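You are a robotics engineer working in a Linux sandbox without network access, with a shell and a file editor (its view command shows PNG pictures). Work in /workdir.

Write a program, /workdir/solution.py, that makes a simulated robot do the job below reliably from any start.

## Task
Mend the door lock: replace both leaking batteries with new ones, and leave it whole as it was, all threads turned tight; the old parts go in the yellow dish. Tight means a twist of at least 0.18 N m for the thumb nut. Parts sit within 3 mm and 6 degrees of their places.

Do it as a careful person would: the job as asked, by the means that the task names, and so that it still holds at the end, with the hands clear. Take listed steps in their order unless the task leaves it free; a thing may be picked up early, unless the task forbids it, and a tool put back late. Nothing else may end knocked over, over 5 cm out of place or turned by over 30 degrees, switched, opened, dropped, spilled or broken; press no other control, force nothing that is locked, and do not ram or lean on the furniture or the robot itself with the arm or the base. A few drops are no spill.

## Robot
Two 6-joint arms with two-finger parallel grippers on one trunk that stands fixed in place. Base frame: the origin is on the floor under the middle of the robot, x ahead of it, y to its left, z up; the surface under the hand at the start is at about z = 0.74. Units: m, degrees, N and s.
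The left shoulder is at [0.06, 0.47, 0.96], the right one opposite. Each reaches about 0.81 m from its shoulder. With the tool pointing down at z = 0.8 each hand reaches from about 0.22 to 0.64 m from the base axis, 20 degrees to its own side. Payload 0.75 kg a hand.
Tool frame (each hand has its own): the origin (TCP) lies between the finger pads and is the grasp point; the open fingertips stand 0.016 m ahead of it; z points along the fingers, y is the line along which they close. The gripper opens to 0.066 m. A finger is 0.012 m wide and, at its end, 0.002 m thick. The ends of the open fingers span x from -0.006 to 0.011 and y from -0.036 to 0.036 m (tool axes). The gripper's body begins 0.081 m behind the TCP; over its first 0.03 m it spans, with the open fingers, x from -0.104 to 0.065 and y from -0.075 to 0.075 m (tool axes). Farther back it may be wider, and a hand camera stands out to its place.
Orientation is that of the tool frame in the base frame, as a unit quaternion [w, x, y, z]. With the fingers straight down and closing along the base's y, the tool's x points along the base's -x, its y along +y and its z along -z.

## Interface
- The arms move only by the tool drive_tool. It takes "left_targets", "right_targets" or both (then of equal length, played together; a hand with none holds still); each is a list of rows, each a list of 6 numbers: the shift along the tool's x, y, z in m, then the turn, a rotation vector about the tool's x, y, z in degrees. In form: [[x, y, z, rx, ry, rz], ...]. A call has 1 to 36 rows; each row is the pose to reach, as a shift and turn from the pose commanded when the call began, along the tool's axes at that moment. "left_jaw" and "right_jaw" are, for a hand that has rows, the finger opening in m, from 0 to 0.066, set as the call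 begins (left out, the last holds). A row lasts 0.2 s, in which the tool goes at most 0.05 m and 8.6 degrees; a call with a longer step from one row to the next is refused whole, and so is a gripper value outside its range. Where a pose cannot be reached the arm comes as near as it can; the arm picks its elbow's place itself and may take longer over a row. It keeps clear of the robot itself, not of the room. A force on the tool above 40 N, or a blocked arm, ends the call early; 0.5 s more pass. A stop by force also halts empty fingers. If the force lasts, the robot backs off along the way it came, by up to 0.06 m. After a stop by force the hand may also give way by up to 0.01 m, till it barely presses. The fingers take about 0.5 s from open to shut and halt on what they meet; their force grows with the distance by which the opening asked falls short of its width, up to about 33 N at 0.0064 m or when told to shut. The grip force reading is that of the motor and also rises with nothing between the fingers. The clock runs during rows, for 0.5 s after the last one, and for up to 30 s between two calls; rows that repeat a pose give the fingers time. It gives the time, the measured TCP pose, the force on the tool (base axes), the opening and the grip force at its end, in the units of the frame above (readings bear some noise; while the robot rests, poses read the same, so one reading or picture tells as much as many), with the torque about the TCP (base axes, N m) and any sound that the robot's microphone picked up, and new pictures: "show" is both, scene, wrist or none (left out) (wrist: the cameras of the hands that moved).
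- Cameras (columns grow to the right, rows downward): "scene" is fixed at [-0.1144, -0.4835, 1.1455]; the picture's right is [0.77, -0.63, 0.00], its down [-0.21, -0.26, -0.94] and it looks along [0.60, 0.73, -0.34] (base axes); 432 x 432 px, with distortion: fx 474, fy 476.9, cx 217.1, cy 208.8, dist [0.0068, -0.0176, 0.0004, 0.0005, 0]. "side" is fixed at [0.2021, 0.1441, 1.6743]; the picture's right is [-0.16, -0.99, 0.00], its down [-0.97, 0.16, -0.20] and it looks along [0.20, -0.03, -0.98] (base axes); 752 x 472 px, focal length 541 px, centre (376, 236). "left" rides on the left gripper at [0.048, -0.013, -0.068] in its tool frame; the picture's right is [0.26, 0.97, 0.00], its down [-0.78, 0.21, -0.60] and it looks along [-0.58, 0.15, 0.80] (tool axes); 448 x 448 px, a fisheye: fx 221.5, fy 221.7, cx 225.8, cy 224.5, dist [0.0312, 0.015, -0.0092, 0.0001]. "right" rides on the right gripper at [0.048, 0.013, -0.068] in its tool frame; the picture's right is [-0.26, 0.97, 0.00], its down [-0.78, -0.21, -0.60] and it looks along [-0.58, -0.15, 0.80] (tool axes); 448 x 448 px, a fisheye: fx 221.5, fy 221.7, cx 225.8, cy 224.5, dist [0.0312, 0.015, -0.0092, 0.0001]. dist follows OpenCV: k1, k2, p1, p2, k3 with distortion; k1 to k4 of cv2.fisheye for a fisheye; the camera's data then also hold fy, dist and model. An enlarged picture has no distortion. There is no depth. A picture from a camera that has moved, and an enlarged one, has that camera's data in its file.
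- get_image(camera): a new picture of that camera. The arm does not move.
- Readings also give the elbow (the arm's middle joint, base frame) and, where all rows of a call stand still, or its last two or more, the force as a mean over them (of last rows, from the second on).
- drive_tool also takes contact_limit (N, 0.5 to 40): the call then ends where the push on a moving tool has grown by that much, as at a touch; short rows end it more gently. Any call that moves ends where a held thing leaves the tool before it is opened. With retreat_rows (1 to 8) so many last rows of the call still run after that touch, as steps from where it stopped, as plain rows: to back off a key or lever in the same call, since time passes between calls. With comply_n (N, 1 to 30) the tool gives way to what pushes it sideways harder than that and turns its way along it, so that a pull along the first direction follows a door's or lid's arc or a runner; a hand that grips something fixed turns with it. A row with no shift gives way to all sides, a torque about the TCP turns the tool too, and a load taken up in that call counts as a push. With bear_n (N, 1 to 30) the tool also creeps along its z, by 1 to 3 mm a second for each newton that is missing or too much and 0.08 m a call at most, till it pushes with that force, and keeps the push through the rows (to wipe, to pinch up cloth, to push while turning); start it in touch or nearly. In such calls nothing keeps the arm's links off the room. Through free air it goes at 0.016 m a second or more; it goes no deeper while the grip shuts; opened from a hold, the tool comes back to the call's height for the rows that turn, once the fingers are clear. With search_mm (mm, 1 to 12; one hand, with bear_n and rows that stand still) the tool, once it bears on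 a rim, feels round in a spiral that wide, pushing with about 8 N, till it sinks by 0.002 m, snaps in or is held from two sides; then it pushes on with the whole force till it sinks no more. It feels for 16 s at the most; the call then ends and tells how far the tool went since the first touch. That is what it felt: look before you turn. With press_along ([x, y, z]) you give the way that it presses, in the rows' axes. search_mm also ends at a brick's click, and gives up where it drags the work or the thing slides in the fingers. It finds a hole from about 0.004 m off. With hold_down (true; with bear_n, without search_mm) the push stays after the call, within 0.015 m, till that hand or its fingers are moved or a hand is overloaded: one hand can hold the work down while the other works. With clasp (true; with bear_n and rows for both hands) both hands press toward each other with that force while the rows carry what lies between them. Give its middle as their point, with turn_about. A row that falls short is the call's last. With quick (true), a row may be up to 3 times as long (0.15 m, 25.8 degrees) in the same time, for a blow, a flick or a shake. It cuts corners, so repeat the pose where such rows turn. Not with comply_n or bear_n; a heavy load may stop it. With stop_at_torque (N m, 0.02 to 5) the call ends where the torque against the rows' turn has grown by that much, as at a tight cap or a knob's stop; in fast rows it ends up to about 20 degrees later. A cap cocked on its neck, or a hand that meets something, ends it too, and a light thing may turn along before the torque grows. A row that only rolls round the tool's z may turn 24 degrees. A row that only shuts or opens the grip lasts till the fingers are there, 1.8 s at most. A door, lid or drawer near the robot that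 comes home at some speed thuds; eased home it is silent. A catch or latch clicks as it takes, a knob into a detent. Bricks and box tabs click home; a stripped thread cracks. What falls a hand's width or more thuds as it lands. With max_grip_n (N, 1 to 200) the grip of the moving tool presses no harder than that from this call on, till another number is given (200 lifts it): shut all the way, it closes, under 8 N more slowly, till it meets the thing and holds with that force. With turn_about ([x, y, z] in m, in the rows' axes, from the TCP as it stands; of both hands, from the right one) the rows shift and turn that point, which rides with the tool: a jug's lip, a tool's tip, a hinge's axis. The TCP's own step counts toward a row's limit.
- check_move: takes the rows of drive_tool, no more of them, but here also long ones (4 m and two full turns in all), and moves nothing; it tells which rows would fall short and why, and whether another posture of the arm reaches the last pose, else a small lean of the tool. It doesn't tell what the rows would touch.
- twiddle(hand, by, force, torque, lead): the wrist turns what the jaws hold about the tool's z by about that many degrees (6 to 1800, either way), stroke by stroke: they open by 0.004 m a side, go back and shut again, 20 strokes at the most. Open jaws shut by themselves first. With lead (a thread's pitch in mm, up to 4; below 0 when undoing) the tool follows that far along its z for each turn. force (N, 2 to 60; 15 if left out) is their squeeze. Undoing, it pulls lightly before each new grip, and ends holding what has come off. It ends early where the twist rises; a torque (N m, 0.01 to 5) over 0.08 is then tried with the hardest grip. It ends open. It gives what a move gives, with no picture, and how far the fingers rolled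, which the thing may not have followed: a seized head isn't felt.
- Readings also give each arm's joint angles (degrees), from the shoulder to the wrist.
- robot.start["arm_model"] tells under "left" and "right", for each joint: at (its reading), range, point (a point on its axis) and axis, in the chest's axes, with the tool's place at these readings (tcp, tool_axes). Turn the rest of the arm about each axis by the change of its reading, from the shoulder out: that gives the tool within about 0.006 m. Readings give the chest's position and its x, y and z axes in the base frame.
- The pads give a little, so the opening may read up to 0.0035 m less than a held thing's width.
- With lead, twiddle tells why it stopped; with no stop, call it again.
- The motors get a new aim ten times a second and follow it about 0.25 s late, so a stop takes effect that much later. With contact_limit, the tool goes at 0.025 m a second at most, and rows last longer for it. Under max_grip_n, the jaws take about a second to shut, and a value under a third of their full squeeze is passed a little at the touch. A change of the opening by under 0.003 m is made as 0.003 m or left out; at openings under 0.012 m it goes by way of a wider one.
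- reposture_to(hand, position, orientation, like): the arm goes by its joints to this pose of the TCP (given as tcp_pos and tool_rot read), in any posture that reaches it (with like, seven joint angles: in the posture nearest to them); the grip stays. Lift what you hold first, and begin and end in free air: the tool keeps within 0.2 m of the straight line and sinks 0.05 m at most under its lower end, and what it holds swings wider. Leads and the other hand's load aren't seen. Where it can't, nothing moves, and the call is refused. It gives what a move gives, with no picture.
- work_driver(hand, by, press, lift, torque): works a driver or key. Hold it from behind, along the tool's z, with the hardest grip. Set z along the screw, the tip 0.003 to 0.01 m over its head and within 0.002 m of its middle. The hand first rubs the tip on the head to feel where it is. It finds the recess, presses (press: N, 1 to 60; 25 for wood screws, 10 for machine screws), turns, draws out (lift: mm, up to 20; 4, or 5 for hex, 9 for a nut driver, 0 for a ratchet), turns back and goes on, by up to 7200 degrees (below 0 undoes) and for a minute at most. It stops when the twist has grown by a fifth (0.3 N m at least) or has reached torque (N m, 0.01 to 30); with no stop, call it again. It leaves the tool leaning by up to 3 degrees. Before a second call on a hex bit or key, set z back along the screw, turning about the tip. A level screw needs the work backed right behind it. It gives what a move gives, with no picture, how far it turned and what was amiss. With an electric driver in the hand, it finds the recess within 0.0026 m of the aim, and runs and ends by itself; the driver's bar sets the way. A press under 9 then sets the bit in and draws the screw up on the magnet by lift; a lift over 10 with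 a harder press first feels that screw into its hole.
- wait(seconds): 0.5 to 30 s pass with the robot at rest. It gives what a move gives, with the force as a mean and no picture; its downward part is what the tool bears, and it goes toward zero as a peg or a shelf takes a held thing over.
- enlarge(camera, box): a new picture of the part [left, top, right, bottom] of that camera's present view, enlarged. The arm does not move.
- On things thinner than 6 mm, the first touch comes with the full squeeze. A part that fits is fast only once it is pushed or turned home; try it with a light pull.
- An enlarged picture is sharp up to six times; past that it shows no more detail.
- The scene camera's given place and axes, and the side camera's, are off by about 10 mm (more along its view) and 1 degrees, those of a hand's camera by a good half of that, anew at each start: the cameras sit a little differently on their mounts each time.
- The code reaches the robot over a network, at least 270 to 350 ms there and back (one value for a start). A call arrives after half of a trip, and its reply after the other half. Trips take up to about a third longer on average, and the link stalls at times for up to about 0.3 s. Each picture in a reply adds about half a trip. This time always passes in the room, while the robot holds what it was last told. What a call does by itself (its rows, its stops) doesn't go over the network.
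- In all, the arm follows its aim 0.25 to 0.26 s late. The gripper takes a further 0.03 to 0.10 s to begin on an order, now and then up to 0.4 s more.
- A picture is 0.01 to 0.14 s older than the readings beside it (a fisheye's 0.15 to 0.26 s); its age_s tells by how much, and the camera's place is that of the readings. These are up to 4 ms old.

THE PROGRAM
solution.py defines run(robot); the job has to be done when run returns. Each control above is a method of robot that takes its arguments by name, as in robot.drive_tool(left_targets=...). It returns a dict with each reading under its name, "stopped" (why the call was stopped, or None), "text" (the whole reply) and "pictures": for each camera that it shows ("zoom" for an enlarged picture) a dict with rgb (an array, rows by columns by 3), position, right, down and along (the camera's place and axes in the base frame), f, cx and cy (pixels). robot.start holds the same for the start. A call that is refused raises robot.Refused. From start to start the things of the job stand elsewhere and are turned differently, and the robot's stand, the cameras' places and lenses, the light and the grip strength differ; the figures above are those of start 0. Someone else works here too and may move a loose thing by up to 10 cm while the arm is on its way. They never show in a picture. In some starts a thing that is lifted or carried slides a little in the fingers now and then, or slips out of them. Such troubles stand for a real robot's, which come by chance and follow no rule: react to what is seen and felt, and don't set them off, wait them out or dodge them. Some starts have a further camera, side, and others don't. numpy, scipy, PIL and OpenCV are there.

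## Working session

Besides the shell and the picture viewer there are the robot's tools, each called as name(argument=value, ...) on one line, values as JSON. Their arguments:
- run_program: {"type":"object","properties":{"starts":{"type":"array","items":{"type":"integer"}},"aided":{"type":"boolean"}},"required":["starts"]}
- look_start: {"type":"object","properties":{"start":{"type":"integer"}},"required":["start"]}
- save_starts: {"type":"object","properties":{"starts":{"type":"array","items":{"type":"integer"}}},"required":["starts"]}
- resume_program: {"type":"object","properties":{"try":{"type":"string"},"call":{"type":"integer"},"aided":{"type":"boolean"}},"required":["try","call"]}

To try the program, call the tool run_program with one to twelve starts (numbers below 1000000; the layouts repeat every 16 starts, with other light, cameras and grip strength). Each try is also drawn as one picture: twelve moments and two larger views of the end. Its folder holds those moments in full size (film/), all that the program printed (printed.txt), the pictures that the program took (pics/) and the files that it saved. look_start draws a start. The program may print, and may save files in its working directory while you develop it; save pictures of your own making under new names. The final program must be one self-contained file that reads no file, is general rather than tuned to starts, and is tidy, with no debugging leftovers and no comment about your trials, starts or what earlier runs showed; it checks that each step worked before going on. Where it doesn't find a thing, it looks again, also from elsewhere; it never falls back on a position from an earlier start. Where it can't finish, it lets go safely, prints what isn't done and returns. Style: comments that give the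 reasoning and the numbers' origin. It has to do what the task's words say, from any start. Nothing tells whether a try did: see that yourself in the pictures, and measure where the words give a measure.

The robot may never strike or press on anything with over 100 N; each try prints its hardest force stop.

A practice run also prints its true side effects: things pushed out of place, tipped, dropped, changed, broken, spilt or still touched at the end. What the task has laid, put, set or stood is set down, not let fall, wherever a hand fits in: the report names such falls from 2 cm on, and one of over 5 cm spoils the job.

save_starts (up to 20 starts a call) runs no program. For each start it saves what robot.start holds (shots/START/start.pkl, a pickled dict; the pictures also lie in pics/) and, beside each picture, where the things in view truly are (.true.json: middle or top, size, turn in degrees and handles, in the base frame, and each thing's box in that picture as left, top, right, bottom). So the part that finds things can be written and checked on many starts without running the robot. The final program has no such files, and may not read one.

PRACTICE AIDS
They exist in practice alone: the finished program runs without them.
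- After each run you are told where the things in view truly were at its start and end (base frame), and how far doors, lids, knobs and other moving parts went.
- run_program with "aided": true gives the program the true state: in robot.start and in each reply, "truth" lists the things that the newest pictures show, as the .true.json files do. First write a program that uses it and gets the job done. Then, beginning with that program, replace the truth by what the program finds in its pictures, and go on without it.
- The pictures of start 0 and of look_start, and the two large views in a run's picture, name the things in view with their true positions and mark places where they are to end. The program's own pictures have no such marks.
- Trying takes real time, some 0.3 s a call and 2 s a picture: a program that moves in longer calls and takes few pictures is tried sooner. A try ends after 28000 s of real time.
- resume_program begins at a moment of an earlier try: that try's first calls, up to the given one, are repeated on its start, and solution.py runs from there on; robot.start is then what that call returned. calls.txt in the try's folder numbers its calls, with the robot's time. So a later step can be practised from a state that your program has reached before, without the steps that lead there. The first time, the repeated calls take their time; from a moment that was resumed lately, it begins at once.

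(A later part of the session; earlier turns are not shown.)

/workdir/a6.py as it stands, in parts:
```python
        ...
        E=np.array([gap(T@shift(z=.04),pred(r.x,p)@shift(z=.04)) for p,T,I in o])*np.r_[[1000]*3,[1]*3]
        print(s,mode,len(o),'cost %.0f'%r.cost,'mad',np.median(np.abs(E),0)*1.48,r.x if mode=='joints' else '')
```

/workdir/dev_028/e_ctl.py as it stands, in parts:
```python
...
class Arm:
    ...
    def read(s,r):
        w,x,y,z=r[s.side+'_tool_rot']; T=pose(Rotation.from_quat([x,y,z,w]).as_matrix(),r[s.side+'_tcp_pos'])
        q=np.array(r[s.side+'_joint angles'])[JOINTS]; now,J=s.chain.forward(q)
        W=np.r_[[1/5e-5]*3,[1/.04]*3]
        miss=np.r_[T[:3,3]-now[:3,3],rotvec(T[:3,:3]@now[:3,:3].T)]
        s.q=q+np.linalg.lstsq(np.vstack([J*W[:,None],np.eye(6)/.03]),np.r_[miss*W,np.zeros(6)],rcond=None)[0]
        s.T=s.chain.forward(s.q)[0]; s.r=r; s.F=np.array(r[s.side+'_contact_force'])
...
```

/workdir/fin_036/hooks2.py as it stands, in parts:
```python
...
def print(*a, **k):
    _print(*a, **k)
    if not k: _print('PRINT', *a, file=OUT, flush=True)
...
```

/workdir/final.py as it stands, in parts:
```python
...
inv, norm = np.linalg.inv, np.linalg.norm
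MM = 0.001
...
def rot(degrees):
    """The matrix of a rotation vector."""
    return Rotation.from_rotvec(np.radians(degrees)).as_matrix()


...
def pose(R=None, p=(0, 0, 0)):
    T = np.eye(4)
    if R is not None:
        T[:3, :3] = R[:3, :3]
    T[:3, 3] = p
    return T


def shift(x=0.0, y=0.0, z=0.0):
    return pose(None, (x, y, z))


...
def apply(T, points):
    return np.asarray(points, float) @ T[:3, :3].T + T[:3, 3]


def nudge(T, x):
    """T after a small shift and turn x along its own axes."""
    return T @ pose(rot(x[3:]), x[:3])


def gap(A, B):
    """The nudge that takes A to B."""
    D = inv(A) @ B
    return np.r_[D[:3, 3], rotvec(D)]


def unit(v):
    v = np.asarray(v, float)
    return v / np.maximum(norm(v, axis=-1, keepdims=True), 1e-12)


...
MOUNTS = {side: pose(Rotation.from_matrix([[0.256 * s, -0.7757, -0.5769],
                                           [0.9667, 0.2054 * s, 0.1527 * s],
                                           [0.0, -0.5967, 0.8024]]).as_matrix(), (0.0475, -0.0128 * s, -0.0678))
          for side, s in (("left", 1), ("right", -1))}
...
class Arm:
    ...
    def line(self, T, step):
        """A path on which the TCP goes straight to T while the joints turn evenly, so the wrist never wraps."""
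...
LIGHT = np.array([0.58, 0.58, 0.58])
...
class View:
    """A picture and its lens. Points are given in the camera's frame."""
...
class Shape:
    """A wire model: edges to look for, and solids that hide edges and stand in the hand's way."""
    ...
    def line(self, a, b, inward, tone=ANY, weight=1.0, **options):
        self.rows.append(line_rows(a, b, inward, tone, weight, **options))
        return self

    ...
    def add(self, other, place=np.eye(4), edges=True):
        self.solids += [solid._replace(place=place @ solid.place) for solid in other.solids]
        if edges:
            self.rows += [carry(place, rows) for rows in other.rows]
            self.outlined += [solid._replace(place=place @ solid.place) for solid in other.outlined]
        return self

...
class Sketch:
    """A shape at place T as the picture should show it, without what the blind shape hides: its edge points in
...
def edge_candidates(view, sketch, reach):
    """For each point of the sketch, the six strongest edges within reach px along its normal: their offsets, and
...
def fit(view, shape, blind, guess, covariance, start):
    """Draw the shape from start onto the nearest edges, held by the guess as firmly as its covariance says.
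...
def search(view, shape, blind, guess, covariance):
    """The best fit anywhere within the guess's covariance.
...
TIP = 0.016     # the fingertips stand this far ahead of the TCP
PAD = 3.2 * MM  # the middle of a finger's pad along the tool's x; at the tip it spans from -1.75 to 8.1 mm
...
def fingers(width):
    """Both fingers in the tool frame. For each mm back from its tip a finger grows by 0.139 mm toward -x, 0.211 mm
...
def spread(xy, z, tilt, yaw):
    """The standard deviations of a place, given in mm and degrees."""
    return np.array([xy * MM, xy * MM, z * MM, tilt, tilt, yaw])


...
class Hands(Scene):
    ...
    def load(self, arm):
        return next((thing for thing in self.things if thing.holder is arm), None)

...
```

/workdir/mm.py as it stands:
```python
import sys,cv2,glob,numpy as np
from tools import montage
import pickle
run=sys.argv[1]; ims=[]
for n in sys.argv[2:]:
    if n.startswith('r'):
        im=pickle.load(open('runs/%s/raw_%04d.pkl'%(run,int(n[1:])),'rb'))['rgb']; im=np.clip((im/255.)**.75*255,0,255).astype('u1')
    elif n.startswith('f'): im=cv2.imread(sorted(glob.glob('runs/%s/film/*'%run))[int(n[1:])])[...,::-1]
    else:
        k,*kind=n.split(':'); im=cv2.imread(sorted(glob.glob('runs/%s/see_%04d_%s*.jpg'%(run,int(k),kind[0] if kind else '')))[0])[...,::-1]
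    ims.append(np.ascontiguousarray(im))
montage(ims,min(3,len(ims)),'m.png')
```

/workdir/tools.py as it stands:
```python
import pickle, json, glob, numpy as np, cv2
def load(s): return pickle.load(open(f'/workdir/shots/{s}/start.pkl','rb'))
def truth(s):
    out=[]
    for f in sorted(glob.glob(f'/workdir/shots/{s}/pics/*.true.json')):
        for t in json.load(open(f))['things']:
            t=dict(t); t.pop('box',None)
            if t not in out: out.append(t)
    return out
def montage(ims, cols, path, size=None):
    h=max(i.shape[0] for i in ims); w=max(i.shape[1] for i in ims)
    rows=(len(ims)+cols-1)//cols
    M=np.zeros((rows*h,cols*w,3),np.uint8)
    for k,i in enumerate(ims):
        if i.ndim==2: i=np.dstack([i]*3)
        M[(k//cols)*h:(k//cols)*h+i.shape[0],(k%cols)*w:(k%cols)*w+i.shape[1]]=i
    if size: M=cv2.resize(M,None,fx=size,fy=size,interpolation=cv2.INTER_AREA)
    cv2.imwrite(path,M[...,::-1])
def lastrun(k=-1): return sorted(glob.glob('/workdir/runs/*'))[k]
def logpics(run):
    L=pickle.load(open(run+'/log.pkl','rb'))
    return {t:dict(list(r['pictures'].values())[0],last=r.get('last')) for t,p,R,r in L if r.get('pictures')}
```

```bash
cd /workdir; python3 mm.py 042_start41 8:fing 41:fing 3:fing; cp m.png m2.png; python3 mm.py 042_start55 8:fing 17:fing 19:fing; python3 -c "
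import cv2,numpy as np
a=cv2.imread('m2.png');b=cv2.imread('m.png');cv2.imwrite('m.png',np.vstack([a,b]))
import pickle
for r,ns in (('042_start41',(8,3)),('042_start55',(8,17))):
  for n in ns:
    p=pickle.load(open('runs/%s/raw_%04d.pkl'%(r,n),'rb')); print({k:np.round(v,4).tolist() if not isinstance(v,str) else v for k,v in p.items() if k!='rgb'})
"
```

```text
{'position': [0.2413, 0.0394, 1.0271], 'right': [0.255, 0.9665, -0.0279], 'down': [0.7829, -0.1894, 0.5927], 'along': [0.5676, -0.1729, -0.8049], 'f': 386.3, 'cx': 235.9, 'cy': 310.7, 'age_s': 0.191}
{'position': [0.3162, 0.421, 1.1299], 'right': [-0.2544, 0.967, 0.0039], 'down': [0.7837, 0.2039, 0.5868], 'along': [0.5667, 0.1523, -0.8098], 'f': 386.5, 'cx': 213.3, 'cy': 310.5, 'age_s': 0.23}
{'position': [0.2822, -0.1187, 1.1008], 'right': [0.2541, 0.9669, -0.0224], 'down': [0.7832, -0.1921, 0.5913], 'along': [0.5675, -0.1677, -0.8061], 'f': 386.3, 'cx': 235.9, 'cy': 310.7, 'age_s': 0.17}
{'position': [0.2524, -0.4583, 1.0686], 'right': [0.2576, 0.9662, 0.003], 'down': [0.7739, -0.2081, 0.5981], 'along': [0.5785, -0.1518, -0.8014], 'f': 386.3, 'cx': 235.9, 'cy': 310.7, 'age_s': 0.174}
```

View /workdir/m.png

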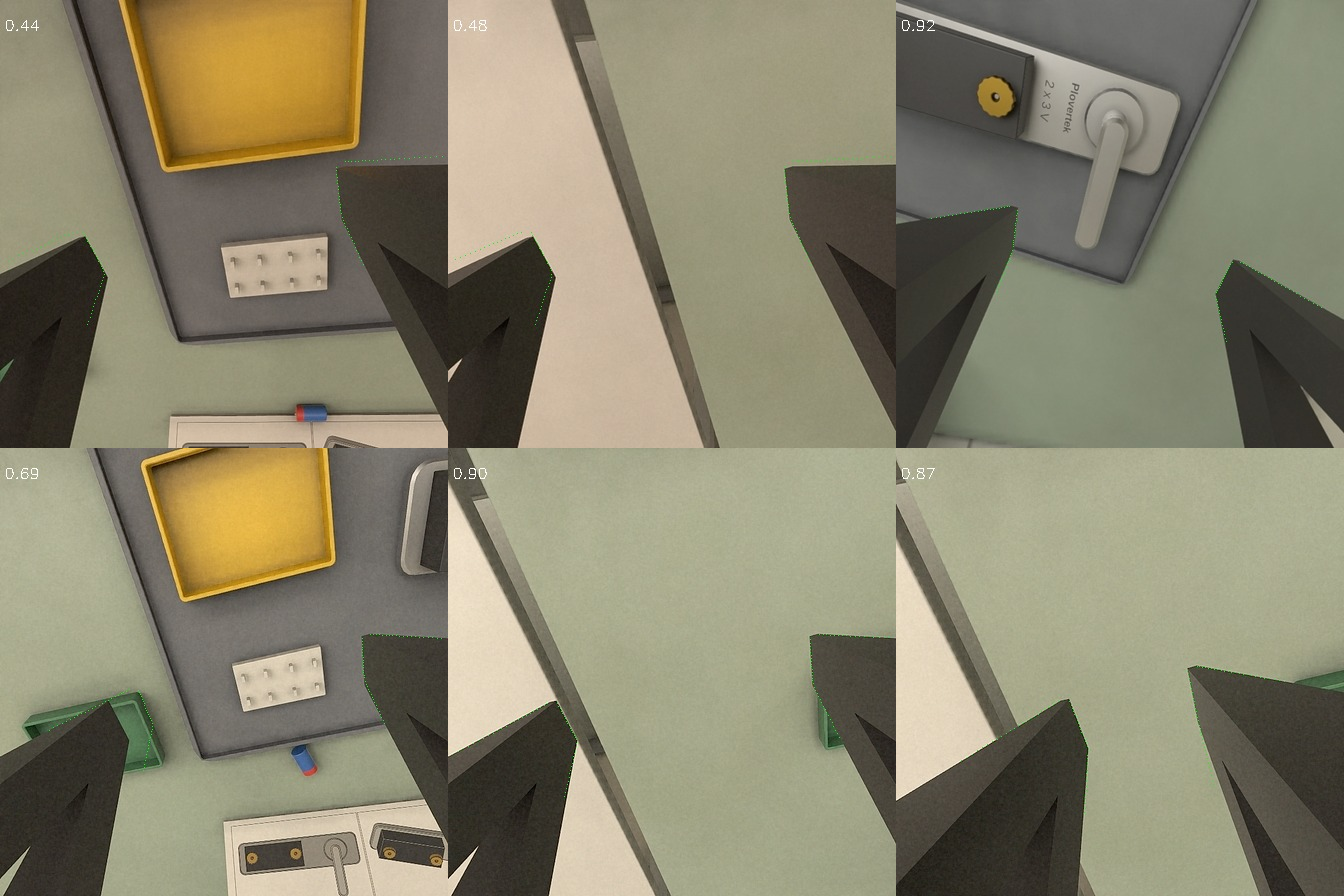

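```bash
cd /workdir; cat > g2.py <<'E'
import pickle,glob,sys,numpy as np
exec(open('final.py').read())
np.set_printoptions(precision=2,suppress=True,linewidth=200)
def loadfits(run):
    f=open('runs/%s/fits.pkl'%run,'rb'); out=[]
    try:
        while 1: out.append(pickle.load(f))
    except EOFError: pass
    return out
if __name__=='__main__':
  for run,ns in (('042_start41',(8,17,41,3)),('042_start55',(8,17,19)),('042_start65',(3,5,8,10))):
    F={d['n']:d for d in loadfits(run) if d['kind']=='fingers'}
    for n in ns:
        if n not in F: continue
        d=F[n]; side='left' if d['mount'][1,3]<0 else 'right'
        view=View(pickle.load(open('runs/%s/raw_%04d.pkl'%(run,n),'rb')))
        guess=inv(MOUNTS[side])
        for sd in ((6,6,.5),(6,12,.5),(6,12,1.5),(8,12,3)):
            H=np.array([gap(guess,inv(nudge(MOUNTS[side],1e-5*e)))/1e-5 for e in np.eye(6)]).T
            S=H@np.diag(spread(sd[0],sd[1],sd[2],sd[2])**2)@H.T
            r=search(view,fingers(d['width']),Shape(),guess,S)
            g=gap(MOUNTS[side],inv(r.place))
            print(run,n,side,sd,'share %.2f'%r.share,g[:3]*1000,g[3:])
E
python3 g2.py; cat runs/042_start41/pics/000_right.json runs/042_start55/pics/000_right.json start0/pics/000_right.json
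```

```text
042_start41 8 right (6, 6, 0.5) share 0.44 [ 3.66  4.32 18.97] [0.18 0.23 0.14]
042_start41 8 right (6, 12, 0.5) share 0.39 [ 4.2   4.52 19.48] [-0.08  0.17 -0.43]
042_start41 8 right (6, 12, 1.5) share 0.33 [ 5.66  3.73 20.42] [-1.67 -0.33 -1.07]
042_start41 8 right (8, 12, 3) share 0.35 [ 8.51  5.72 21.18] [ 0.28 -2.56 -0.89]
042_start41 17 right (6, 6, 0.5) share 0.45 [ 3.82  4.46 19.13] [ 0.14  0.23 -0.1 ]
042_start41 17 right (6, 12, 0.5) share 0.45 [ 4.    4.49 19.38] [ 0.1   0.17 -0.22]
042_start41 17 right (6, 12, 1.5) share 0.46 [ 2.34  5.08 19.06] [ 0.62  1.33 -0.43]
042_start41 17 right (8, 12, 3) share 0.47 [ 3.68  6.64 19.59] [ 1.94  0.37 -0.53]
042_start41 41 right (6, 6, 0.5) share 0.48 [ 3.67  4.31 19.03] [ 0.06  0.32 -0.06]
042_start41 41 right (6, 12, 0.5) share 0.47 [ 3.68  4.34 19.17] [ 0.03  0.35 -0.14]
042_start41 41 right (6, 12, 1.5) share 0.45 [ 4.27  5.71 19.64] [ 1.06  0.03 -0.47]
042_start41 41 right (8, 12, 3) share 0.48 [ 4.55  7.14 19.7 ] [ 2.52 -0.37 -0.33]
042_start41 3 left (6, 6, 0.5) share 0.92 [-1.33 -0.5   5.32] [-0.33 -0.57  0.08]
042_start41 3 left (6, 12, 0.5) share 0.92 [-1.34 -0.5   5.34] [-0.33 -0.56  0.08]
042_start41 3 left (6, 12, 1.5) share 1.00 [ 1.59 -0.1   4.96] [-0.2  -2.3  -0.08]
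042_start41 3 left (8, 12, 3) share 1.00 [ 2.14 -0.03  4.9 ] [-0.17 -2.63 -0.11]
042_start55 8 right (6, 6, 0.5) share 0.71 [-3.62  3.92  8.24] [ 0.06 -0.01 -1.18]
042_start55 8 right (6, 12, 0.5) share 0.89 [-2.07 -0.15 18.22] [-0.08  0.75  0.45]
042_start55 8 right (6, 12, 1.5) share 0.61 [-2.86  4.61  6.44] [ 0.02 -0.69 -1.56]
042_start55 8 right (8, 12, 3) share 0.69 [-3.09  3.95  8.16] [ 0.05 -0.32 -1.26]
042_start55 17 right (6, 6, 0.5) share 0.90 [-1.67 -0.3  18.32] [-0.15  0.51  0.42]
042_start55 17 right (6, 12, 0.5) share 0.77 [-2.93  2.43 11.28] [-0.16  0.09 -0.73]
042_start55 17 right (6, 12, 1.5) share 0.65 [-1.78  2.76 18.95] [1.15 0.22 2.96]
042_start55 17 right (8, 12, 3) share 0.93 [-3.78  0.06 18.27] [0.05 1.92 0.63]
042_start55 19 right (6, 6, 0.5) share 0.89 [-0.68  0.05 17.42] [-0.22 -0.14  0.55]
042_start55 19 right (6, 12, 0.5) share 0.89 [-0.67  0.02 17.51] [-0.22 -0.16  0.54]
042_start55 19 right (6, 12, 1.5) share 0.90 [-0.32 -0.05 17.53] [-0.28 -0.42  0.6 ]
042_start55 19 right (8, 12, 3) share 0.72 [-4.9   1.89 17.72] [1.21 2.84 0.87]
042_start65 3 left (6, 6, 0.5) share 0.73 [2.97 7.22 7.21] [-0.18 -0.58 -0.49]
042_start65 3 left (6, 12, 0.5) share 0.73 [2.97 7.21 7.23] [-0.18 -0.58 -0.49]
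042_start65 3 left (6, 12, 1.5) share 0.74 [4.   7.2  7.15] [-0.22 -1.2  -0.56]
042_start65 3 left (8, 12, 3) share 0.74 [4.27 7.24 7.14] [-0.19 -1.36 -0.55]
042_start65 5 left (6, 6, 0.5) share 0.78 [1.36 7.16 6.16] [-0.49  0.34 -0.43]
042_start65 5 left (6, 12, 0.5) share 0.78 [1.35 7.14 6.22] [-0.49  0.34 -0.43]
042_start65 5 left (6, 12, 1.5) share 0.77 [0.51 6.89 6.26] [-0.64  0.88 -0.43]
042_start65 5 left (8, 12, 3) share 0.77 [0.34 6.85 6.27] [-0.66  0.99 -0.43]
042_start65 8 right (6, 6, 0.5) share 0.84 [-2.77 -2.98 -1.89] [0.48 0.21 0.01]
042_start65 8 right (6, 12, 0.5) share 0.84 [-2.78 -2.97 -1.9 ] [0.48 0.21 0.01]
042_start65 8 right (6, 12, 1.5) share 0.88 [-4.22 -2.41 -2.01] [ 0.79  1.01 -0.02]
042_start65 8 right (8, 12, 3) share 0.88 [-4.79 -2.26 -2.04] [ 0.87  1.33 -0.02]
042_start65 10 right (6, 6, 0.5) share 0.91 [-2.18 -2.31 -2.5 ] [ 0.75 -0.13  0.12]
042_start65 10 right (6, 12, 0.5) share 0.91 [-2.18 -2.3  -2.53] [ 0.75 -0.13  0.12]
042_start65 10 right (6, 12, 1.5) share 0.91 [-1.84 -2.13 -2.4 ] [ 0.87 -0.34  0.11]
042_start65 10 right (8, 12, 3) share 0.91 [-1.72 -2.13 -2.39] [ 0.87 -0.41  0.12]
{"position": [0.2412, 0.0397, 1.0325], "right": [0.2547, 0.9669, -0.0159], "down": [0.7799, -0.1957, 0.5945], "along": [0.5717, -0.1638, -0.8039], "f": 221.5, "cx": 225.8, "cy": 224.5, "fy": 221.7, "dist": [0.0312, 0.015, -0.0092, 0.0001], "model": "fisheye", "age_s": 0.184}{"position": [0.2823, -0.1188, 1.105], "right": [0.2545, 0.9669, -0.0135], "down": [0.7801, -0.1971, 0.5937], "along": [0.5714, -0.1616, -0.8046], "f": 221.5, "cx": 225.8, "cy": 224.5, "fy": 221.7, "dist": [0.0312, 0.015, -0.0092, 0.0001], "model": "fisheye", "age_s": 0.184}{"position": [0.2325, -0.0642, 1.1423], "right": [0.2567, 0.9664, -0.0116], "down": [0.7779, -0.1995, 0.5959], "along":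 [0.5736, -0.1621, -0.8029], "f": 221.5, "cx": 225.8, "cy": 224.5, "fy": 221.7, "dist": [0.0312, 0.015, -0.0092, 0.0001], "model": "fisheye", "age_s": 0.237}
```

```bash
cd /workdir; cat > g3.py <<'E'
from g2 import *
from tools import montage
ims=[]
for run,ns in (('042_start41',(41,8)),('042_start55',(17,))):
    F={d['n']:d for d in loadfits(run) if d['kind']=='fingers'}
    for n in ns:
        d=F[n]; side='right'
        view=View(pickle.load(open('runs/%s/raw_%04d.pkl'%(run,n),'rb')))
        best=None; rng=np.random.default_rng(0)
        T0=d['found']
        for k in range(150):
            # rotate about the tips' middle so that the tips stay put
            c=shift(PAD,0,TIP)
            T=T0@c@pose(rot(rng.normal(size=3)*4))@inv(c)
            r=fit(view,fingers(d['width']),Shape(),T,np.diag(spread(5,5,5,5)**2),T)
            if best is None or r.share>best.share: best=r
        r=best; g=gap(MOUNTS[side],inv(r.place))
        print(run,n,d['width'],'share %.2f'%r.share,g[:3]*1000,g[3:])
        im=np.clip((view.image/255.)**.75*255,0,255).astype('u1'); im=cv2.resize(im,None,fx=1.5,fy=1.5)
        for u in Sketch(view,fingers(d['width']),r.place,Shape()).pixels: cv2.circle(im,tuple(np.round(u*1.5+.25).astype(int)),0,(0,255,0),-1)
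        ims.append(im)
montage(ims,3,'m.png')
E
python3 g3.py
```

```text
042_start41 41 0.05 share 1.00 [ 0.03  3.01 18.02] [-0.35  2.31  1.14]
042_start41 8 0.05 share 0.98 [ 0.06  3.06 18.03] [-0.31  2.3   1.12]
042_start55 17 0.0499 share 0.93 [-3.78  0.04 18.28] [0.04 1.92 0.63]
```

View /workdir/m.png

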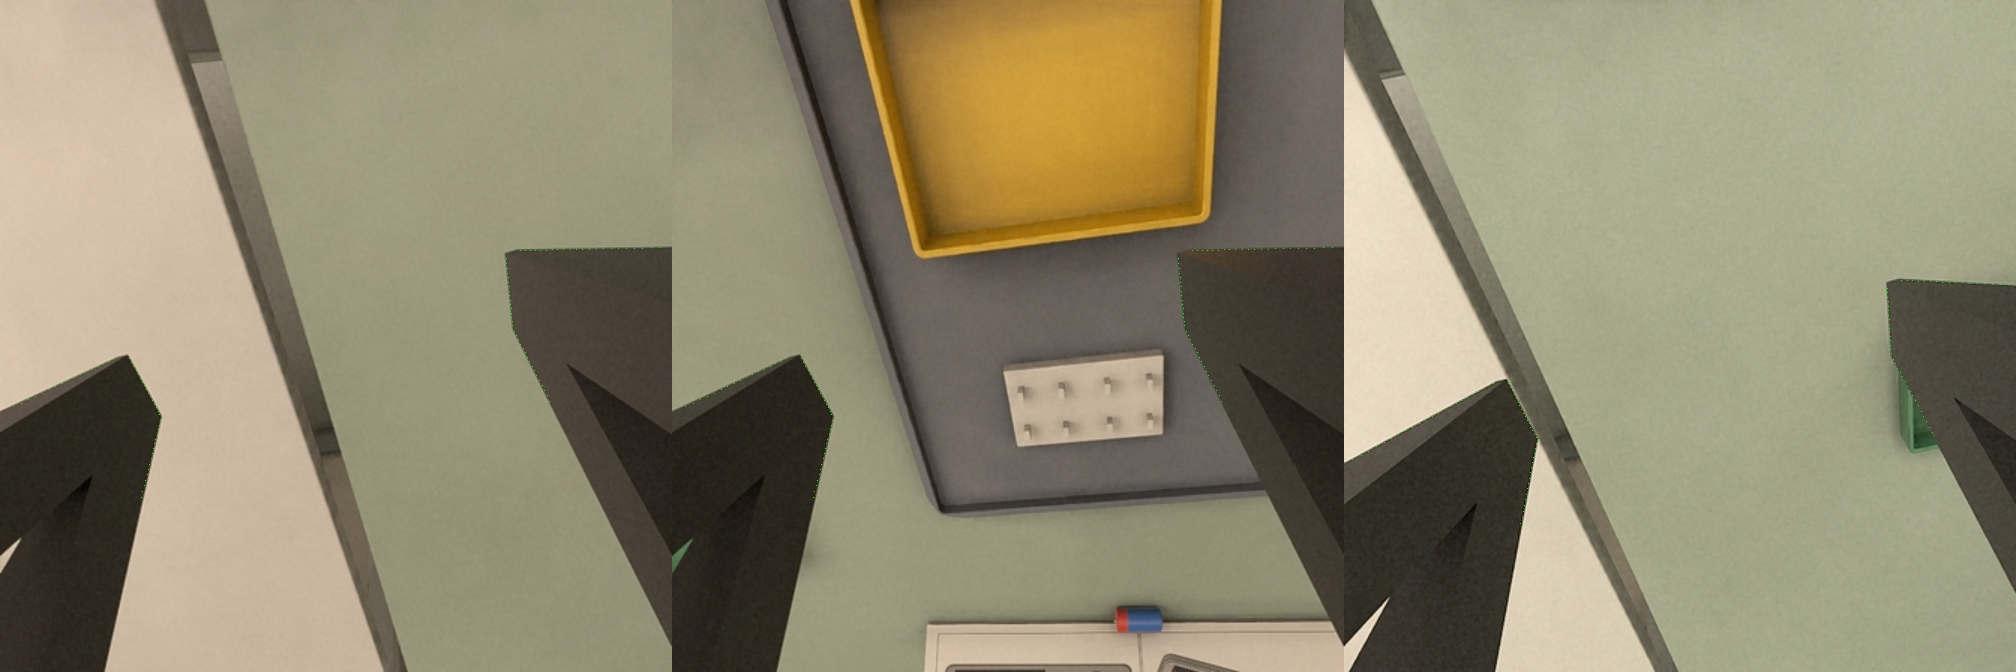

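```bash
cd /workdir; cat > g4.py <<'E'
from g2 import *
rows=[]
for run in sorted(glob.glob('runs/036_start*')+glob.glob('runs/042_start*')+glob.glob('runs/033_start*')):
    run=run[5:]
    A=loadfits(run); F=[d for d in A if d['kind']=='fingers']; seen=set()
    for d in F:
        side='left' if d['mount'][1,3]<0 else 'right'
        cam=pickle.load(open('runs/%s/raw_%04d.pkl'%(run,d['n']),'rb'))
        side='left' if cam['cx']<225 else 'right'
        key=(side,round(d['width'],2))
        if key in seen: continue
        seen.add(key)
        view=View(cam); best=None; rng=np.random.default_rng(0); T0=d['found']; c=shift(PAD,0,TIP)
        for k in range(12):
            T=T0@c@pose(rot(rng.normal(size=3)*2*(k>0)))@inv(c)
            r=fit(view,fingers(d['width']),Shape(),T,np.diag(spread(5,5,5,5)**2),T)
            if best is None or r.share>best.share: best=r
        g=gap(MOUNTS[side],inv(best.place))
        last=[e['mount'] for e in A if norm(e['mount'][:3,3]-inv(best.place)[:3,3])<0.008 and e['kind']!='fingers']
        rows.append((run,side,key[1],d['share'],best.share,g,gap(MOUNTS[side],last[-1]) if last else np.full(6,np.nan),d['n']))
pickle.dump(rows,open('mounts.pkl','wb'))
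for side in ('left','right'):
    for w in (0.05,0.02):
        R=[r for r in rows if r[1]==side and r[2]==w and r[4]>0.85]
        G=np.array([r[5] for r in R])*[1e3,1e3,1e3,1,1,1]; K=np.array([r[6] for r in R])*[1e3,1e3,1e3,1,1,1]
        print(side,w,len(R),'share %.2f -> %.2f'%(np.mean([r[3] for r in R]),np.mean([r[4] for r in R])),'mean',G.mean(0),'sd',G.std(0),'\n    minus final: mean',np.nanmean(G-K,0),'sd',np.nanstd(G-K,0),' final mean',np.nanmean(K,0),'sd',np.nanstd(K,0))
E
python3 g4.py
```

```text
left 0.05 25 share 0.93 -> 0.97 mean [ 3.68  0.23 -0.59  0.37 -1.96 -0.38] sd [2.04 3.24 7.18 0.29 0.66 0.47] 
    minus final: mean [ 3.84  0.74 -0.36  0.4  -2.17 -0.12] sd [0.92 0.17 0.39 0.11 0.51 0.14]  final mean [-0.09 -0.49 -0.45 -0.01  0.23 -0.27] sd [2.79 3.37 7.14 0.27 0.35 0.42]
left 0.02 23 share 0.90 -> 0.96 mean [-0.46  1.01 -1.6   0.21 -0.39  0.53] sd [4.72 3.44 6.61 0.38 4.01 5.08] 
    minus final: mean [-0.31  0.81 -0.72  0.31  0.16 -0.26] sd [0.84 0.43 0.6  0.28 0.54 0.11]  final mean [-0.04  0.25 -1.18 -0.08 -0.58  0.82] sd [4.35 3.82 6.47 0.26 3.68 5.1 ]
right 0.05 22 share 0.88 -> 0.94 mean [-3.58  0.97 -1.78  0.4   1.99  0.38] sd [2.25 3.61 7.82 0.47 0.74 0.41] 
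    minus final: mean [-2.93  0.34 -0.17  0.16  1.63  0.1 ] sd [1.31 0.34 0.32 0.2  0.72 0.1 ]  final mean [-0.81  0.53 -2.55  0.27  0.34  0.25] sd [3.01 3.63 6.68 0.43 0.32 0.35]
right 0.02 19 share 0.92 -> 0.95 mean [ 1.69  1.49 -0.99  0.27 -0.45  0.47] sd [2.27 2.85 7.4  0.51 0.29 0.3 ] 
    minus final: mean [ 1.33  0.46 -0.57  0.13 -0.79  0.22] sd [0.49 0.35 0.47 0.22 0.3  0.13]  final mean [ 0.36  1.03 -0.41  0.14  0.34  0.25] sd [2.41 3.05 7.35 0.4  0.27 0.28]
```

```bash
cd /workdir; cat > g5.py <<'E'
from g2 import *
from scipy.optimize import least_squares
from scipy.sparse import lil_matrix
rows=pickle.load(open('mounts.pkl','rb'))
# params: front x, back x, back taper x, back taper y, outer dx, outer dy, outer taper x, y, width offset, width scale, back z, outer z
P0=np.array([8.13,-1.75,-0.139,0,0.23,1.28,0.211,0.406,0,0,0,0])
def lines(p,width,s):
    y=s*(width*1000*(1+p[9]/100)+p[8])/2
    front=np.array([p[0],y,16]); back=np.array([p[1],y,16+p[10]]); outer=front+[p[4],s*p[5],p[11]]
    return [(front,back),(back,back+16*np.array([p[2],s*p[3],-1])),(outer,outer+22*np.array([p[6],s*p[7],-1]))]
obs=[]; keys={}
for run,side,w,s0,share,g,last,n in rows:
    if share<0.85 or abs(g[3:]).max()>5: continue
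    view=View(pickle.load(open('runs/%s/raw_%04d.pkl'%(run,n),'rb')))
    width=[d for d in loadfits(run) if d['n']==n][0]['width']
    T=inv(nudge(MOUNTS[side],g)); k=keys.setdefault((run[-2:],side),len(keys))
    for s in (-1,1):
        for li,(a,b) in enumerate(lines(P0,width,s)):
            inward=[s*Y,X+s*Y,-X-s*Y][li]
            sh=Shape().line(a*MM,b*MM,inward,-LIGHT,step=1*MM)
            sk=Sketch(view,sh,T,Shape())
            if len(sk.pixels)<3: continue
            off,mer=edge_candidates(view,sk,2)
            good=(mer[:,0]>0.7)&(abs(off[:,0])<2.5)
            if good.sum()<4: continue
            pts=(sk.pixels+off[:,:1]*sk.normals)[good]
            obs.append((k,side,width,s,li,pts,sk.normals[good].mean(0),view.focal,view.centre,g))
print(len(obs),len(keys))
init=np.zeros((len(keys),7))
for o in obs:
    if o[2]<0.03 or not init[o[0]].any(): init[o[0],:6]=o[9]*[1e3,1e3,1e3,0,0,0]
SD=np.array([3.3,3.3,7.2,.4,.4,.4,.5])
def res(x,free,parts=False):
    p=P0.copy(); p[free]=x[:len(free)]; M=x[len(free):].reshape(-1,7); out=[]; cache={}
    for k,side,width,s,li,pts,nrm,f,c,g in obs:
        if k not in cache: cache[k]=inv(nudge(MOUNTS[side],M[k,:6]*[MM,MM,MM,1,1,1]))
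        ab=apply(cache[k],np.array(lines(p,width,s)[li])*MM); u=ab[:,:2]/ab[:,2:]*f+c
        n=unit(u[1]-u[0])[::-1]*[1,-1]; n*=np.sign(n@nrm)
        d=(pts-u[0])@n-M[k,6]
        t=np.linspace(-1,1,len(d)); co=np.polyfit(t,d,1)
        out.append([co[1]/0.2,co[0]/0.35])
    if parts: return np.array(out)
    return np.r_[np.ravel(out),(M/SD).ravel()]
for free in ([],[2,6,7],[0,1,2,4,5,6,7],[0,1,2,3,4,5,6,7],[0,1,2,3,4,5,6,7,8],[0,1,2,3,4,5,6,7,8,9]):
    nf=len(free); x0=np.r_[P0[free],init.ravel()]
    sp=lil_matrix((2*len(obs)+init.size,len(x0)),dtype=int)
    for i,o in enumerate(obs): sp[2*i:2*i+2,:nf]=1; sp[2*i:2*i+2,nf+7*o[0]:nf+7*o[0]+7]=1
    for i in range(init.size): sp[2*len(obs)+i,nf+i]=1
    r=least_squares(res,x0,jac_sparsity=sp,args=(free,),loss='soft_l1',x_scale='jac',max_nfev=40)
    p=P0.copy(); p[free]=r.x[:nf]; M=r.x[nf:].reshape(-1,7)
    print('free',free,'cost %.0f'%r.cost,np.round(p,3).tolist())
    for side in ('left','right'):
        i=[v for k,v in keys.items() if k[1]==side]; print('   ',side,M[i].mean(0),M[i].std(0))
    R=res(r.x,free,True)*[0.2,0.35]
    for w in (0,1):
        print('    w',w,[np.round(R[[i for i,o in enumerate(obs) if (o[2]>0.03)==w and o[4]==li and o[3]*(1 if o[1]=='left' else -1)==s]].mean(0),2).tolist() for s in (-1,1) for li in range(3)])
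E
timeout 560 python3 g5.py
```

```text
524 50
free [] cost 1094 [8.13, -1.75, -0.139, 0.0, 0.23, 1.28, 0.211, 0.406, 0.0, 0.0, 0.0, 0.0]
    left [ 0.25  0.42 -0.88  0.2  -0.11 -0.36  0.19] [2.81 3.4  6.77 0.26 0.29 0.41 0.23]
    right [-0.18  1.22 -0.33  0.2   0.18  0.33  0.17] [2.95 3.51 8.18 0.37 0.35 0.37 0.31]
    w 0 [[-0.75, -0.51], [0.2, 1.27], [-0.24, -0.17], [-0.12, 0.07], [0.39, 0.69], [0.19, -0.06]]
    w 1 [[-0.16, -0.23], [0.74, 1.17], [0.3, 0.27], [0.12, 0.0], [-0.51, -0.61], [-0.19, -0.01]]
free [2, 6, 7] cost 1013 [8.13, -1.75, -0.114, 0.0, 0.23, 1.28, 0.207, 0.42, 0.0, 0.0, 0.0, 0.0]
    left [ 0.7   0.2  -0.76  0.11 -0.37 -0.33 -0.02] [2.68 3.47 6.78 0.28 0.34 0.41 0.3 ]
    right [-0.78  1.03 -0.14  0.15  0.52  0.3  -0.11] [2.95 3.56 8.15 0.39 0.46 0.37 0.38]
    w 0 [[-0.74, -0.4], [0.26, 1.23], [-0.1, 0.07], [-0.04, -0.01], [0.24, 0.43], [0.04, -0.21]]
    w 1 [[-0.13, -0.16], [0.67, 0.89], [0.14, 0.26], [0.06, -0.03], [-0.81, -0.91], [-0.07, -0.12]]
free [0, 1, 2, 4, 5, 6, 7] cost 1006 [7.986, -1.971, -0.114, 0.0, 0.086, 1.488, 0.211, 0.412, 0.0, 0.0, 0.0, 0.0]
    left [ 0.62  0.31 -0.62  0.1  -0.35 -0.31 -0.05] [2.71 3.45 6.77 0.29 0.34 0.42 0.29]
    right [-0.71  1.14 -0.01  0.13  0.52  0.28 -0.13] [2.98 3.53 8.15 0.41 0.46 0.38 0.38]
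    w 0 [[-0.7, -0.4], [0.3, 1.24], [-0.04, -0.03], [-0.06, -0.01], [0.26, 0.4], [0.02, -0.13]]
    w 1 [[-0.13, -0.15], [0.73, 0.91], [0.1, 0.24], [0.05, -0.03], [-0.78, -0.93], [-0.09, -0.06]]
free [0, 1, 2, 3, 4, 5, 6, 7] cost 323 [7.941, -1.704, -0.321, 0.084, 0.041, 1.875, 0.201, 0.437, 0.0, 0.0, 0.0, 0.0]
    left [-0.03 -0.13 -0.12  0.04  0.02 -0.15 -0.71] [2.65 3.59 6.72 0.24 0.3  0.42 0.21]
    right [-0.04  0.79  0.4   0.1   0.14  0.09 -0.66] [2.81 3.62 8.19 0.36 0.3  0.35 0.22]
    w 0 [[0.03, -0.41], [-0.32, -0.04], [-0.01, 0.0], [-0.16, 0.02], [-0.01, 0.07], [-0.0, -0.05]]
    w 1 [[0.04, -0.19], [0.08, 0.09], [-0.03, 0.09], [0.02, 0.01], [0.04, -0.13], [0.04, -0.05]]
free [0, 1, 2, 3, 4, 5, 6, 7, 8] cost 284 [7.975, -1.718, -0.328, 0.087, 0.075, 1.925, 0.201, 0.436, -0.185, 0.0, 0.0, 0.0]
    left [-0.04 -0.12 -0.07  0.03  0.03 -0.15 -0.31] [2.65 3.57 6.72 0.25 0.3  0.42 0.19]
    right [-0.02  0.78  0.48  0.1   0.13  0.09 -0.29] [2.81 3.61 8.19 0.36 0.29 0.35 0.2 ]
    w 0 [[0.17, -0.43], [-0.25, -0.08], [-0.01, 0.0], [-0.03, 0.01], [0.06, 0.08], [0.07, -0.05]]
    w 1 [[0.02, -0.2], [-0.0, 0.07], [-0.07, 0.09], [-0.03, 0.01], [-0.03, -0.1], [-0.02, -0.05]]
free [0, 1, 2, 3, 4, 5, 6, 7, 8, 9] cost 283 [7.967, -1.572, -0.328, 0.087, 0.067, 1.892, 0.2, 0.436, -0.182, -1.662, 0.0, 0.0]
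    left [-0.   -0.38  1.47  0.04  0.03 -0.15 -0.31] [2.6  3.52 6.61 0.25 0.3  0.42 0.19]
    right [-0.06  0.51  2.    0.1   0.13  0.09 -0.29] [2.77 3.55 8.06 0.36 0.29 0.35 0.2 ]
    w 0 [[0.17, -0.43], [-0.26, -0.08], [-0.01, 0.0], [-0.03, 0.0], [0.06, 0.08], [0.07, -0.05]]
    w 1 [[0.02, -0.2], [-0.0, 0.07], [-0.07, 0.09], [-0.03, 0.01], [-0.03, -0.1], [-0.02, -0.05]]
```

```bash
cd /workdir; ls; wc -l fin/*; cat mk2.sh; cat fe.py; cat g2.py; cat mm.py
```

```text
__pycache__
a1.py
a10.py
a11.py
a12.py
a13.py
a14.py
a15.py
a2.py
a3.py
a4.py
a5.py
a6.py
a7.py
a8.py
a9.py
b1.py
b2.py
b3.py
b4.py
b5.py
b6.py
c1.pkl
c1.py
c2.py
c3.py
c4.py
c5.py
c6.py
c7.py
c8.py
cal1.pkl
d1.py
d2.py
d3.py
dev
dev_028
dev_old
dev_old2
dev_old3
dev_old4
e1.py
e2.py
e3.py
e4.py
ed.py
fe.py
fin
fin_029
fin_036
final.py
fing.pkl
fing2.pkl
g1.py
g2.py
g3.py
g4.py
g5.py
lib.py
m.png
m2.png
m_scene.png
map.py
mk.sh
mk2.sh
mm.py
mounts.pkl
off.py
pics
runs
shots
show.py
solution.py
start0
t1.py
t2.py
tools.py
undefined.py
x
   426 fin/a_head.py
   305 fin/b_vision.py
   233 fin/c_things.py
   201 fin/d_scene.py
   274 fin/e_hands.py
   591 fin/f_job.py
   137 fin/hooks2.py
  2167 total
#!/bin/bash
# mk2.sh clean | dev [extra.py ...]
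cd /workdir; cat fin/[a-f]_*.py > final.py
if [ "$1" = clean ]; then cp final.py solution.py; else shift; cat final.py fin/hooks2.py "$@" > solution.py; fi
python3 -m py_compile solution.py; awk 'length>120{print FILENAME": "FNR": "length}' fin/[a-f]_*.py
import glob
def sub(a,b):
    hits=[f for f in glob.glob('/workdir/fin/[a-f]_*.py') if a in open(f).read()]
    assert len(hits)==1,(hits,a); s=open(hits[0]).read(); assert s.count(a)==1,('many',a); open(hits[0],'w').write(s.replace(a,b))
import pickle,glob,sys,numpy as np
exec(open('final.py').read())
np.set_printoptions(precision=2,suppress=True,linewidth=200)
def loadfits(run):
    f=open('runs/%s/fits.pkl'%run,'rb'); out=[]
    try:
        while 1: out.append(pickle.load(f))
    except EOFError: pass
    return out
if __name__=='__main__':
  for run,ns in (('042_start41',(8,17,41,3)),('042_start55',(8,17,19)),('042_start65',(3,5,8,10))):
    F={d['n']:d for d in loadfits(run) if d['kind']=='fingers'}
    for n in ns:
        if n not in F: continue
        d=F[n]; side='left' if d['mount'][1,3]<0 else 'right'
        view=View(pickle.load(open('runs/%s/raw_%04d.pkl'%(run,n),'rb')))
        guess=inv(MOUNTS[side])
        for sd in ((6,6,.5),(6,12,.5),(6,12,1.5),(8,12,3)):
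            H=np.array([gap(guess,inv(nudge(MOUNTS[side],1e-5*e)))/1e-5 for e in np.eye(6)]).T
            S=H@np.diag(spread(sd[0],sd[1],sd[2],sd[2])**2)@H.T
            r=search(view,fingers(d['width']),Shape(),guess,S)
            g=gap(MOUNTS[side],inv(r.place))
            print(run,n,side,sd,'share %.2f'%r.share,g[:3]*1000,g[3:])
import sys,cv2,glob,numpy as np
from tools import montage
import pickle
run=sys.argv[1]; ims=[]
for n in sys.argv[2:]:
    if n.startswith('r'):
        im=pickle.load(open('runs/%s/raw_%04d.pkl'%(run,int(n[1:])),'rb'))['rgb']; im=np.clip((im/255.)**.75*255,0,255).astype('u1')
    elif n.startswith('f'): im=cv2.imread(sorted(glob.glob('runs/%s/film/*'%run))[int(n[1:])])[...,::-1]
    else:
        k,*kind=n.split(':'); im=cv2.imread(sorted(glob.glob('runs/%s/see_%04d_%s*.jpg'%(run,int(k),kind[0] if kind else '')))[0])[...,::-1]
    ims.append(np.ascontiguousarray(im))
montage(ims,min(3,len(ims)),'m.png')
```

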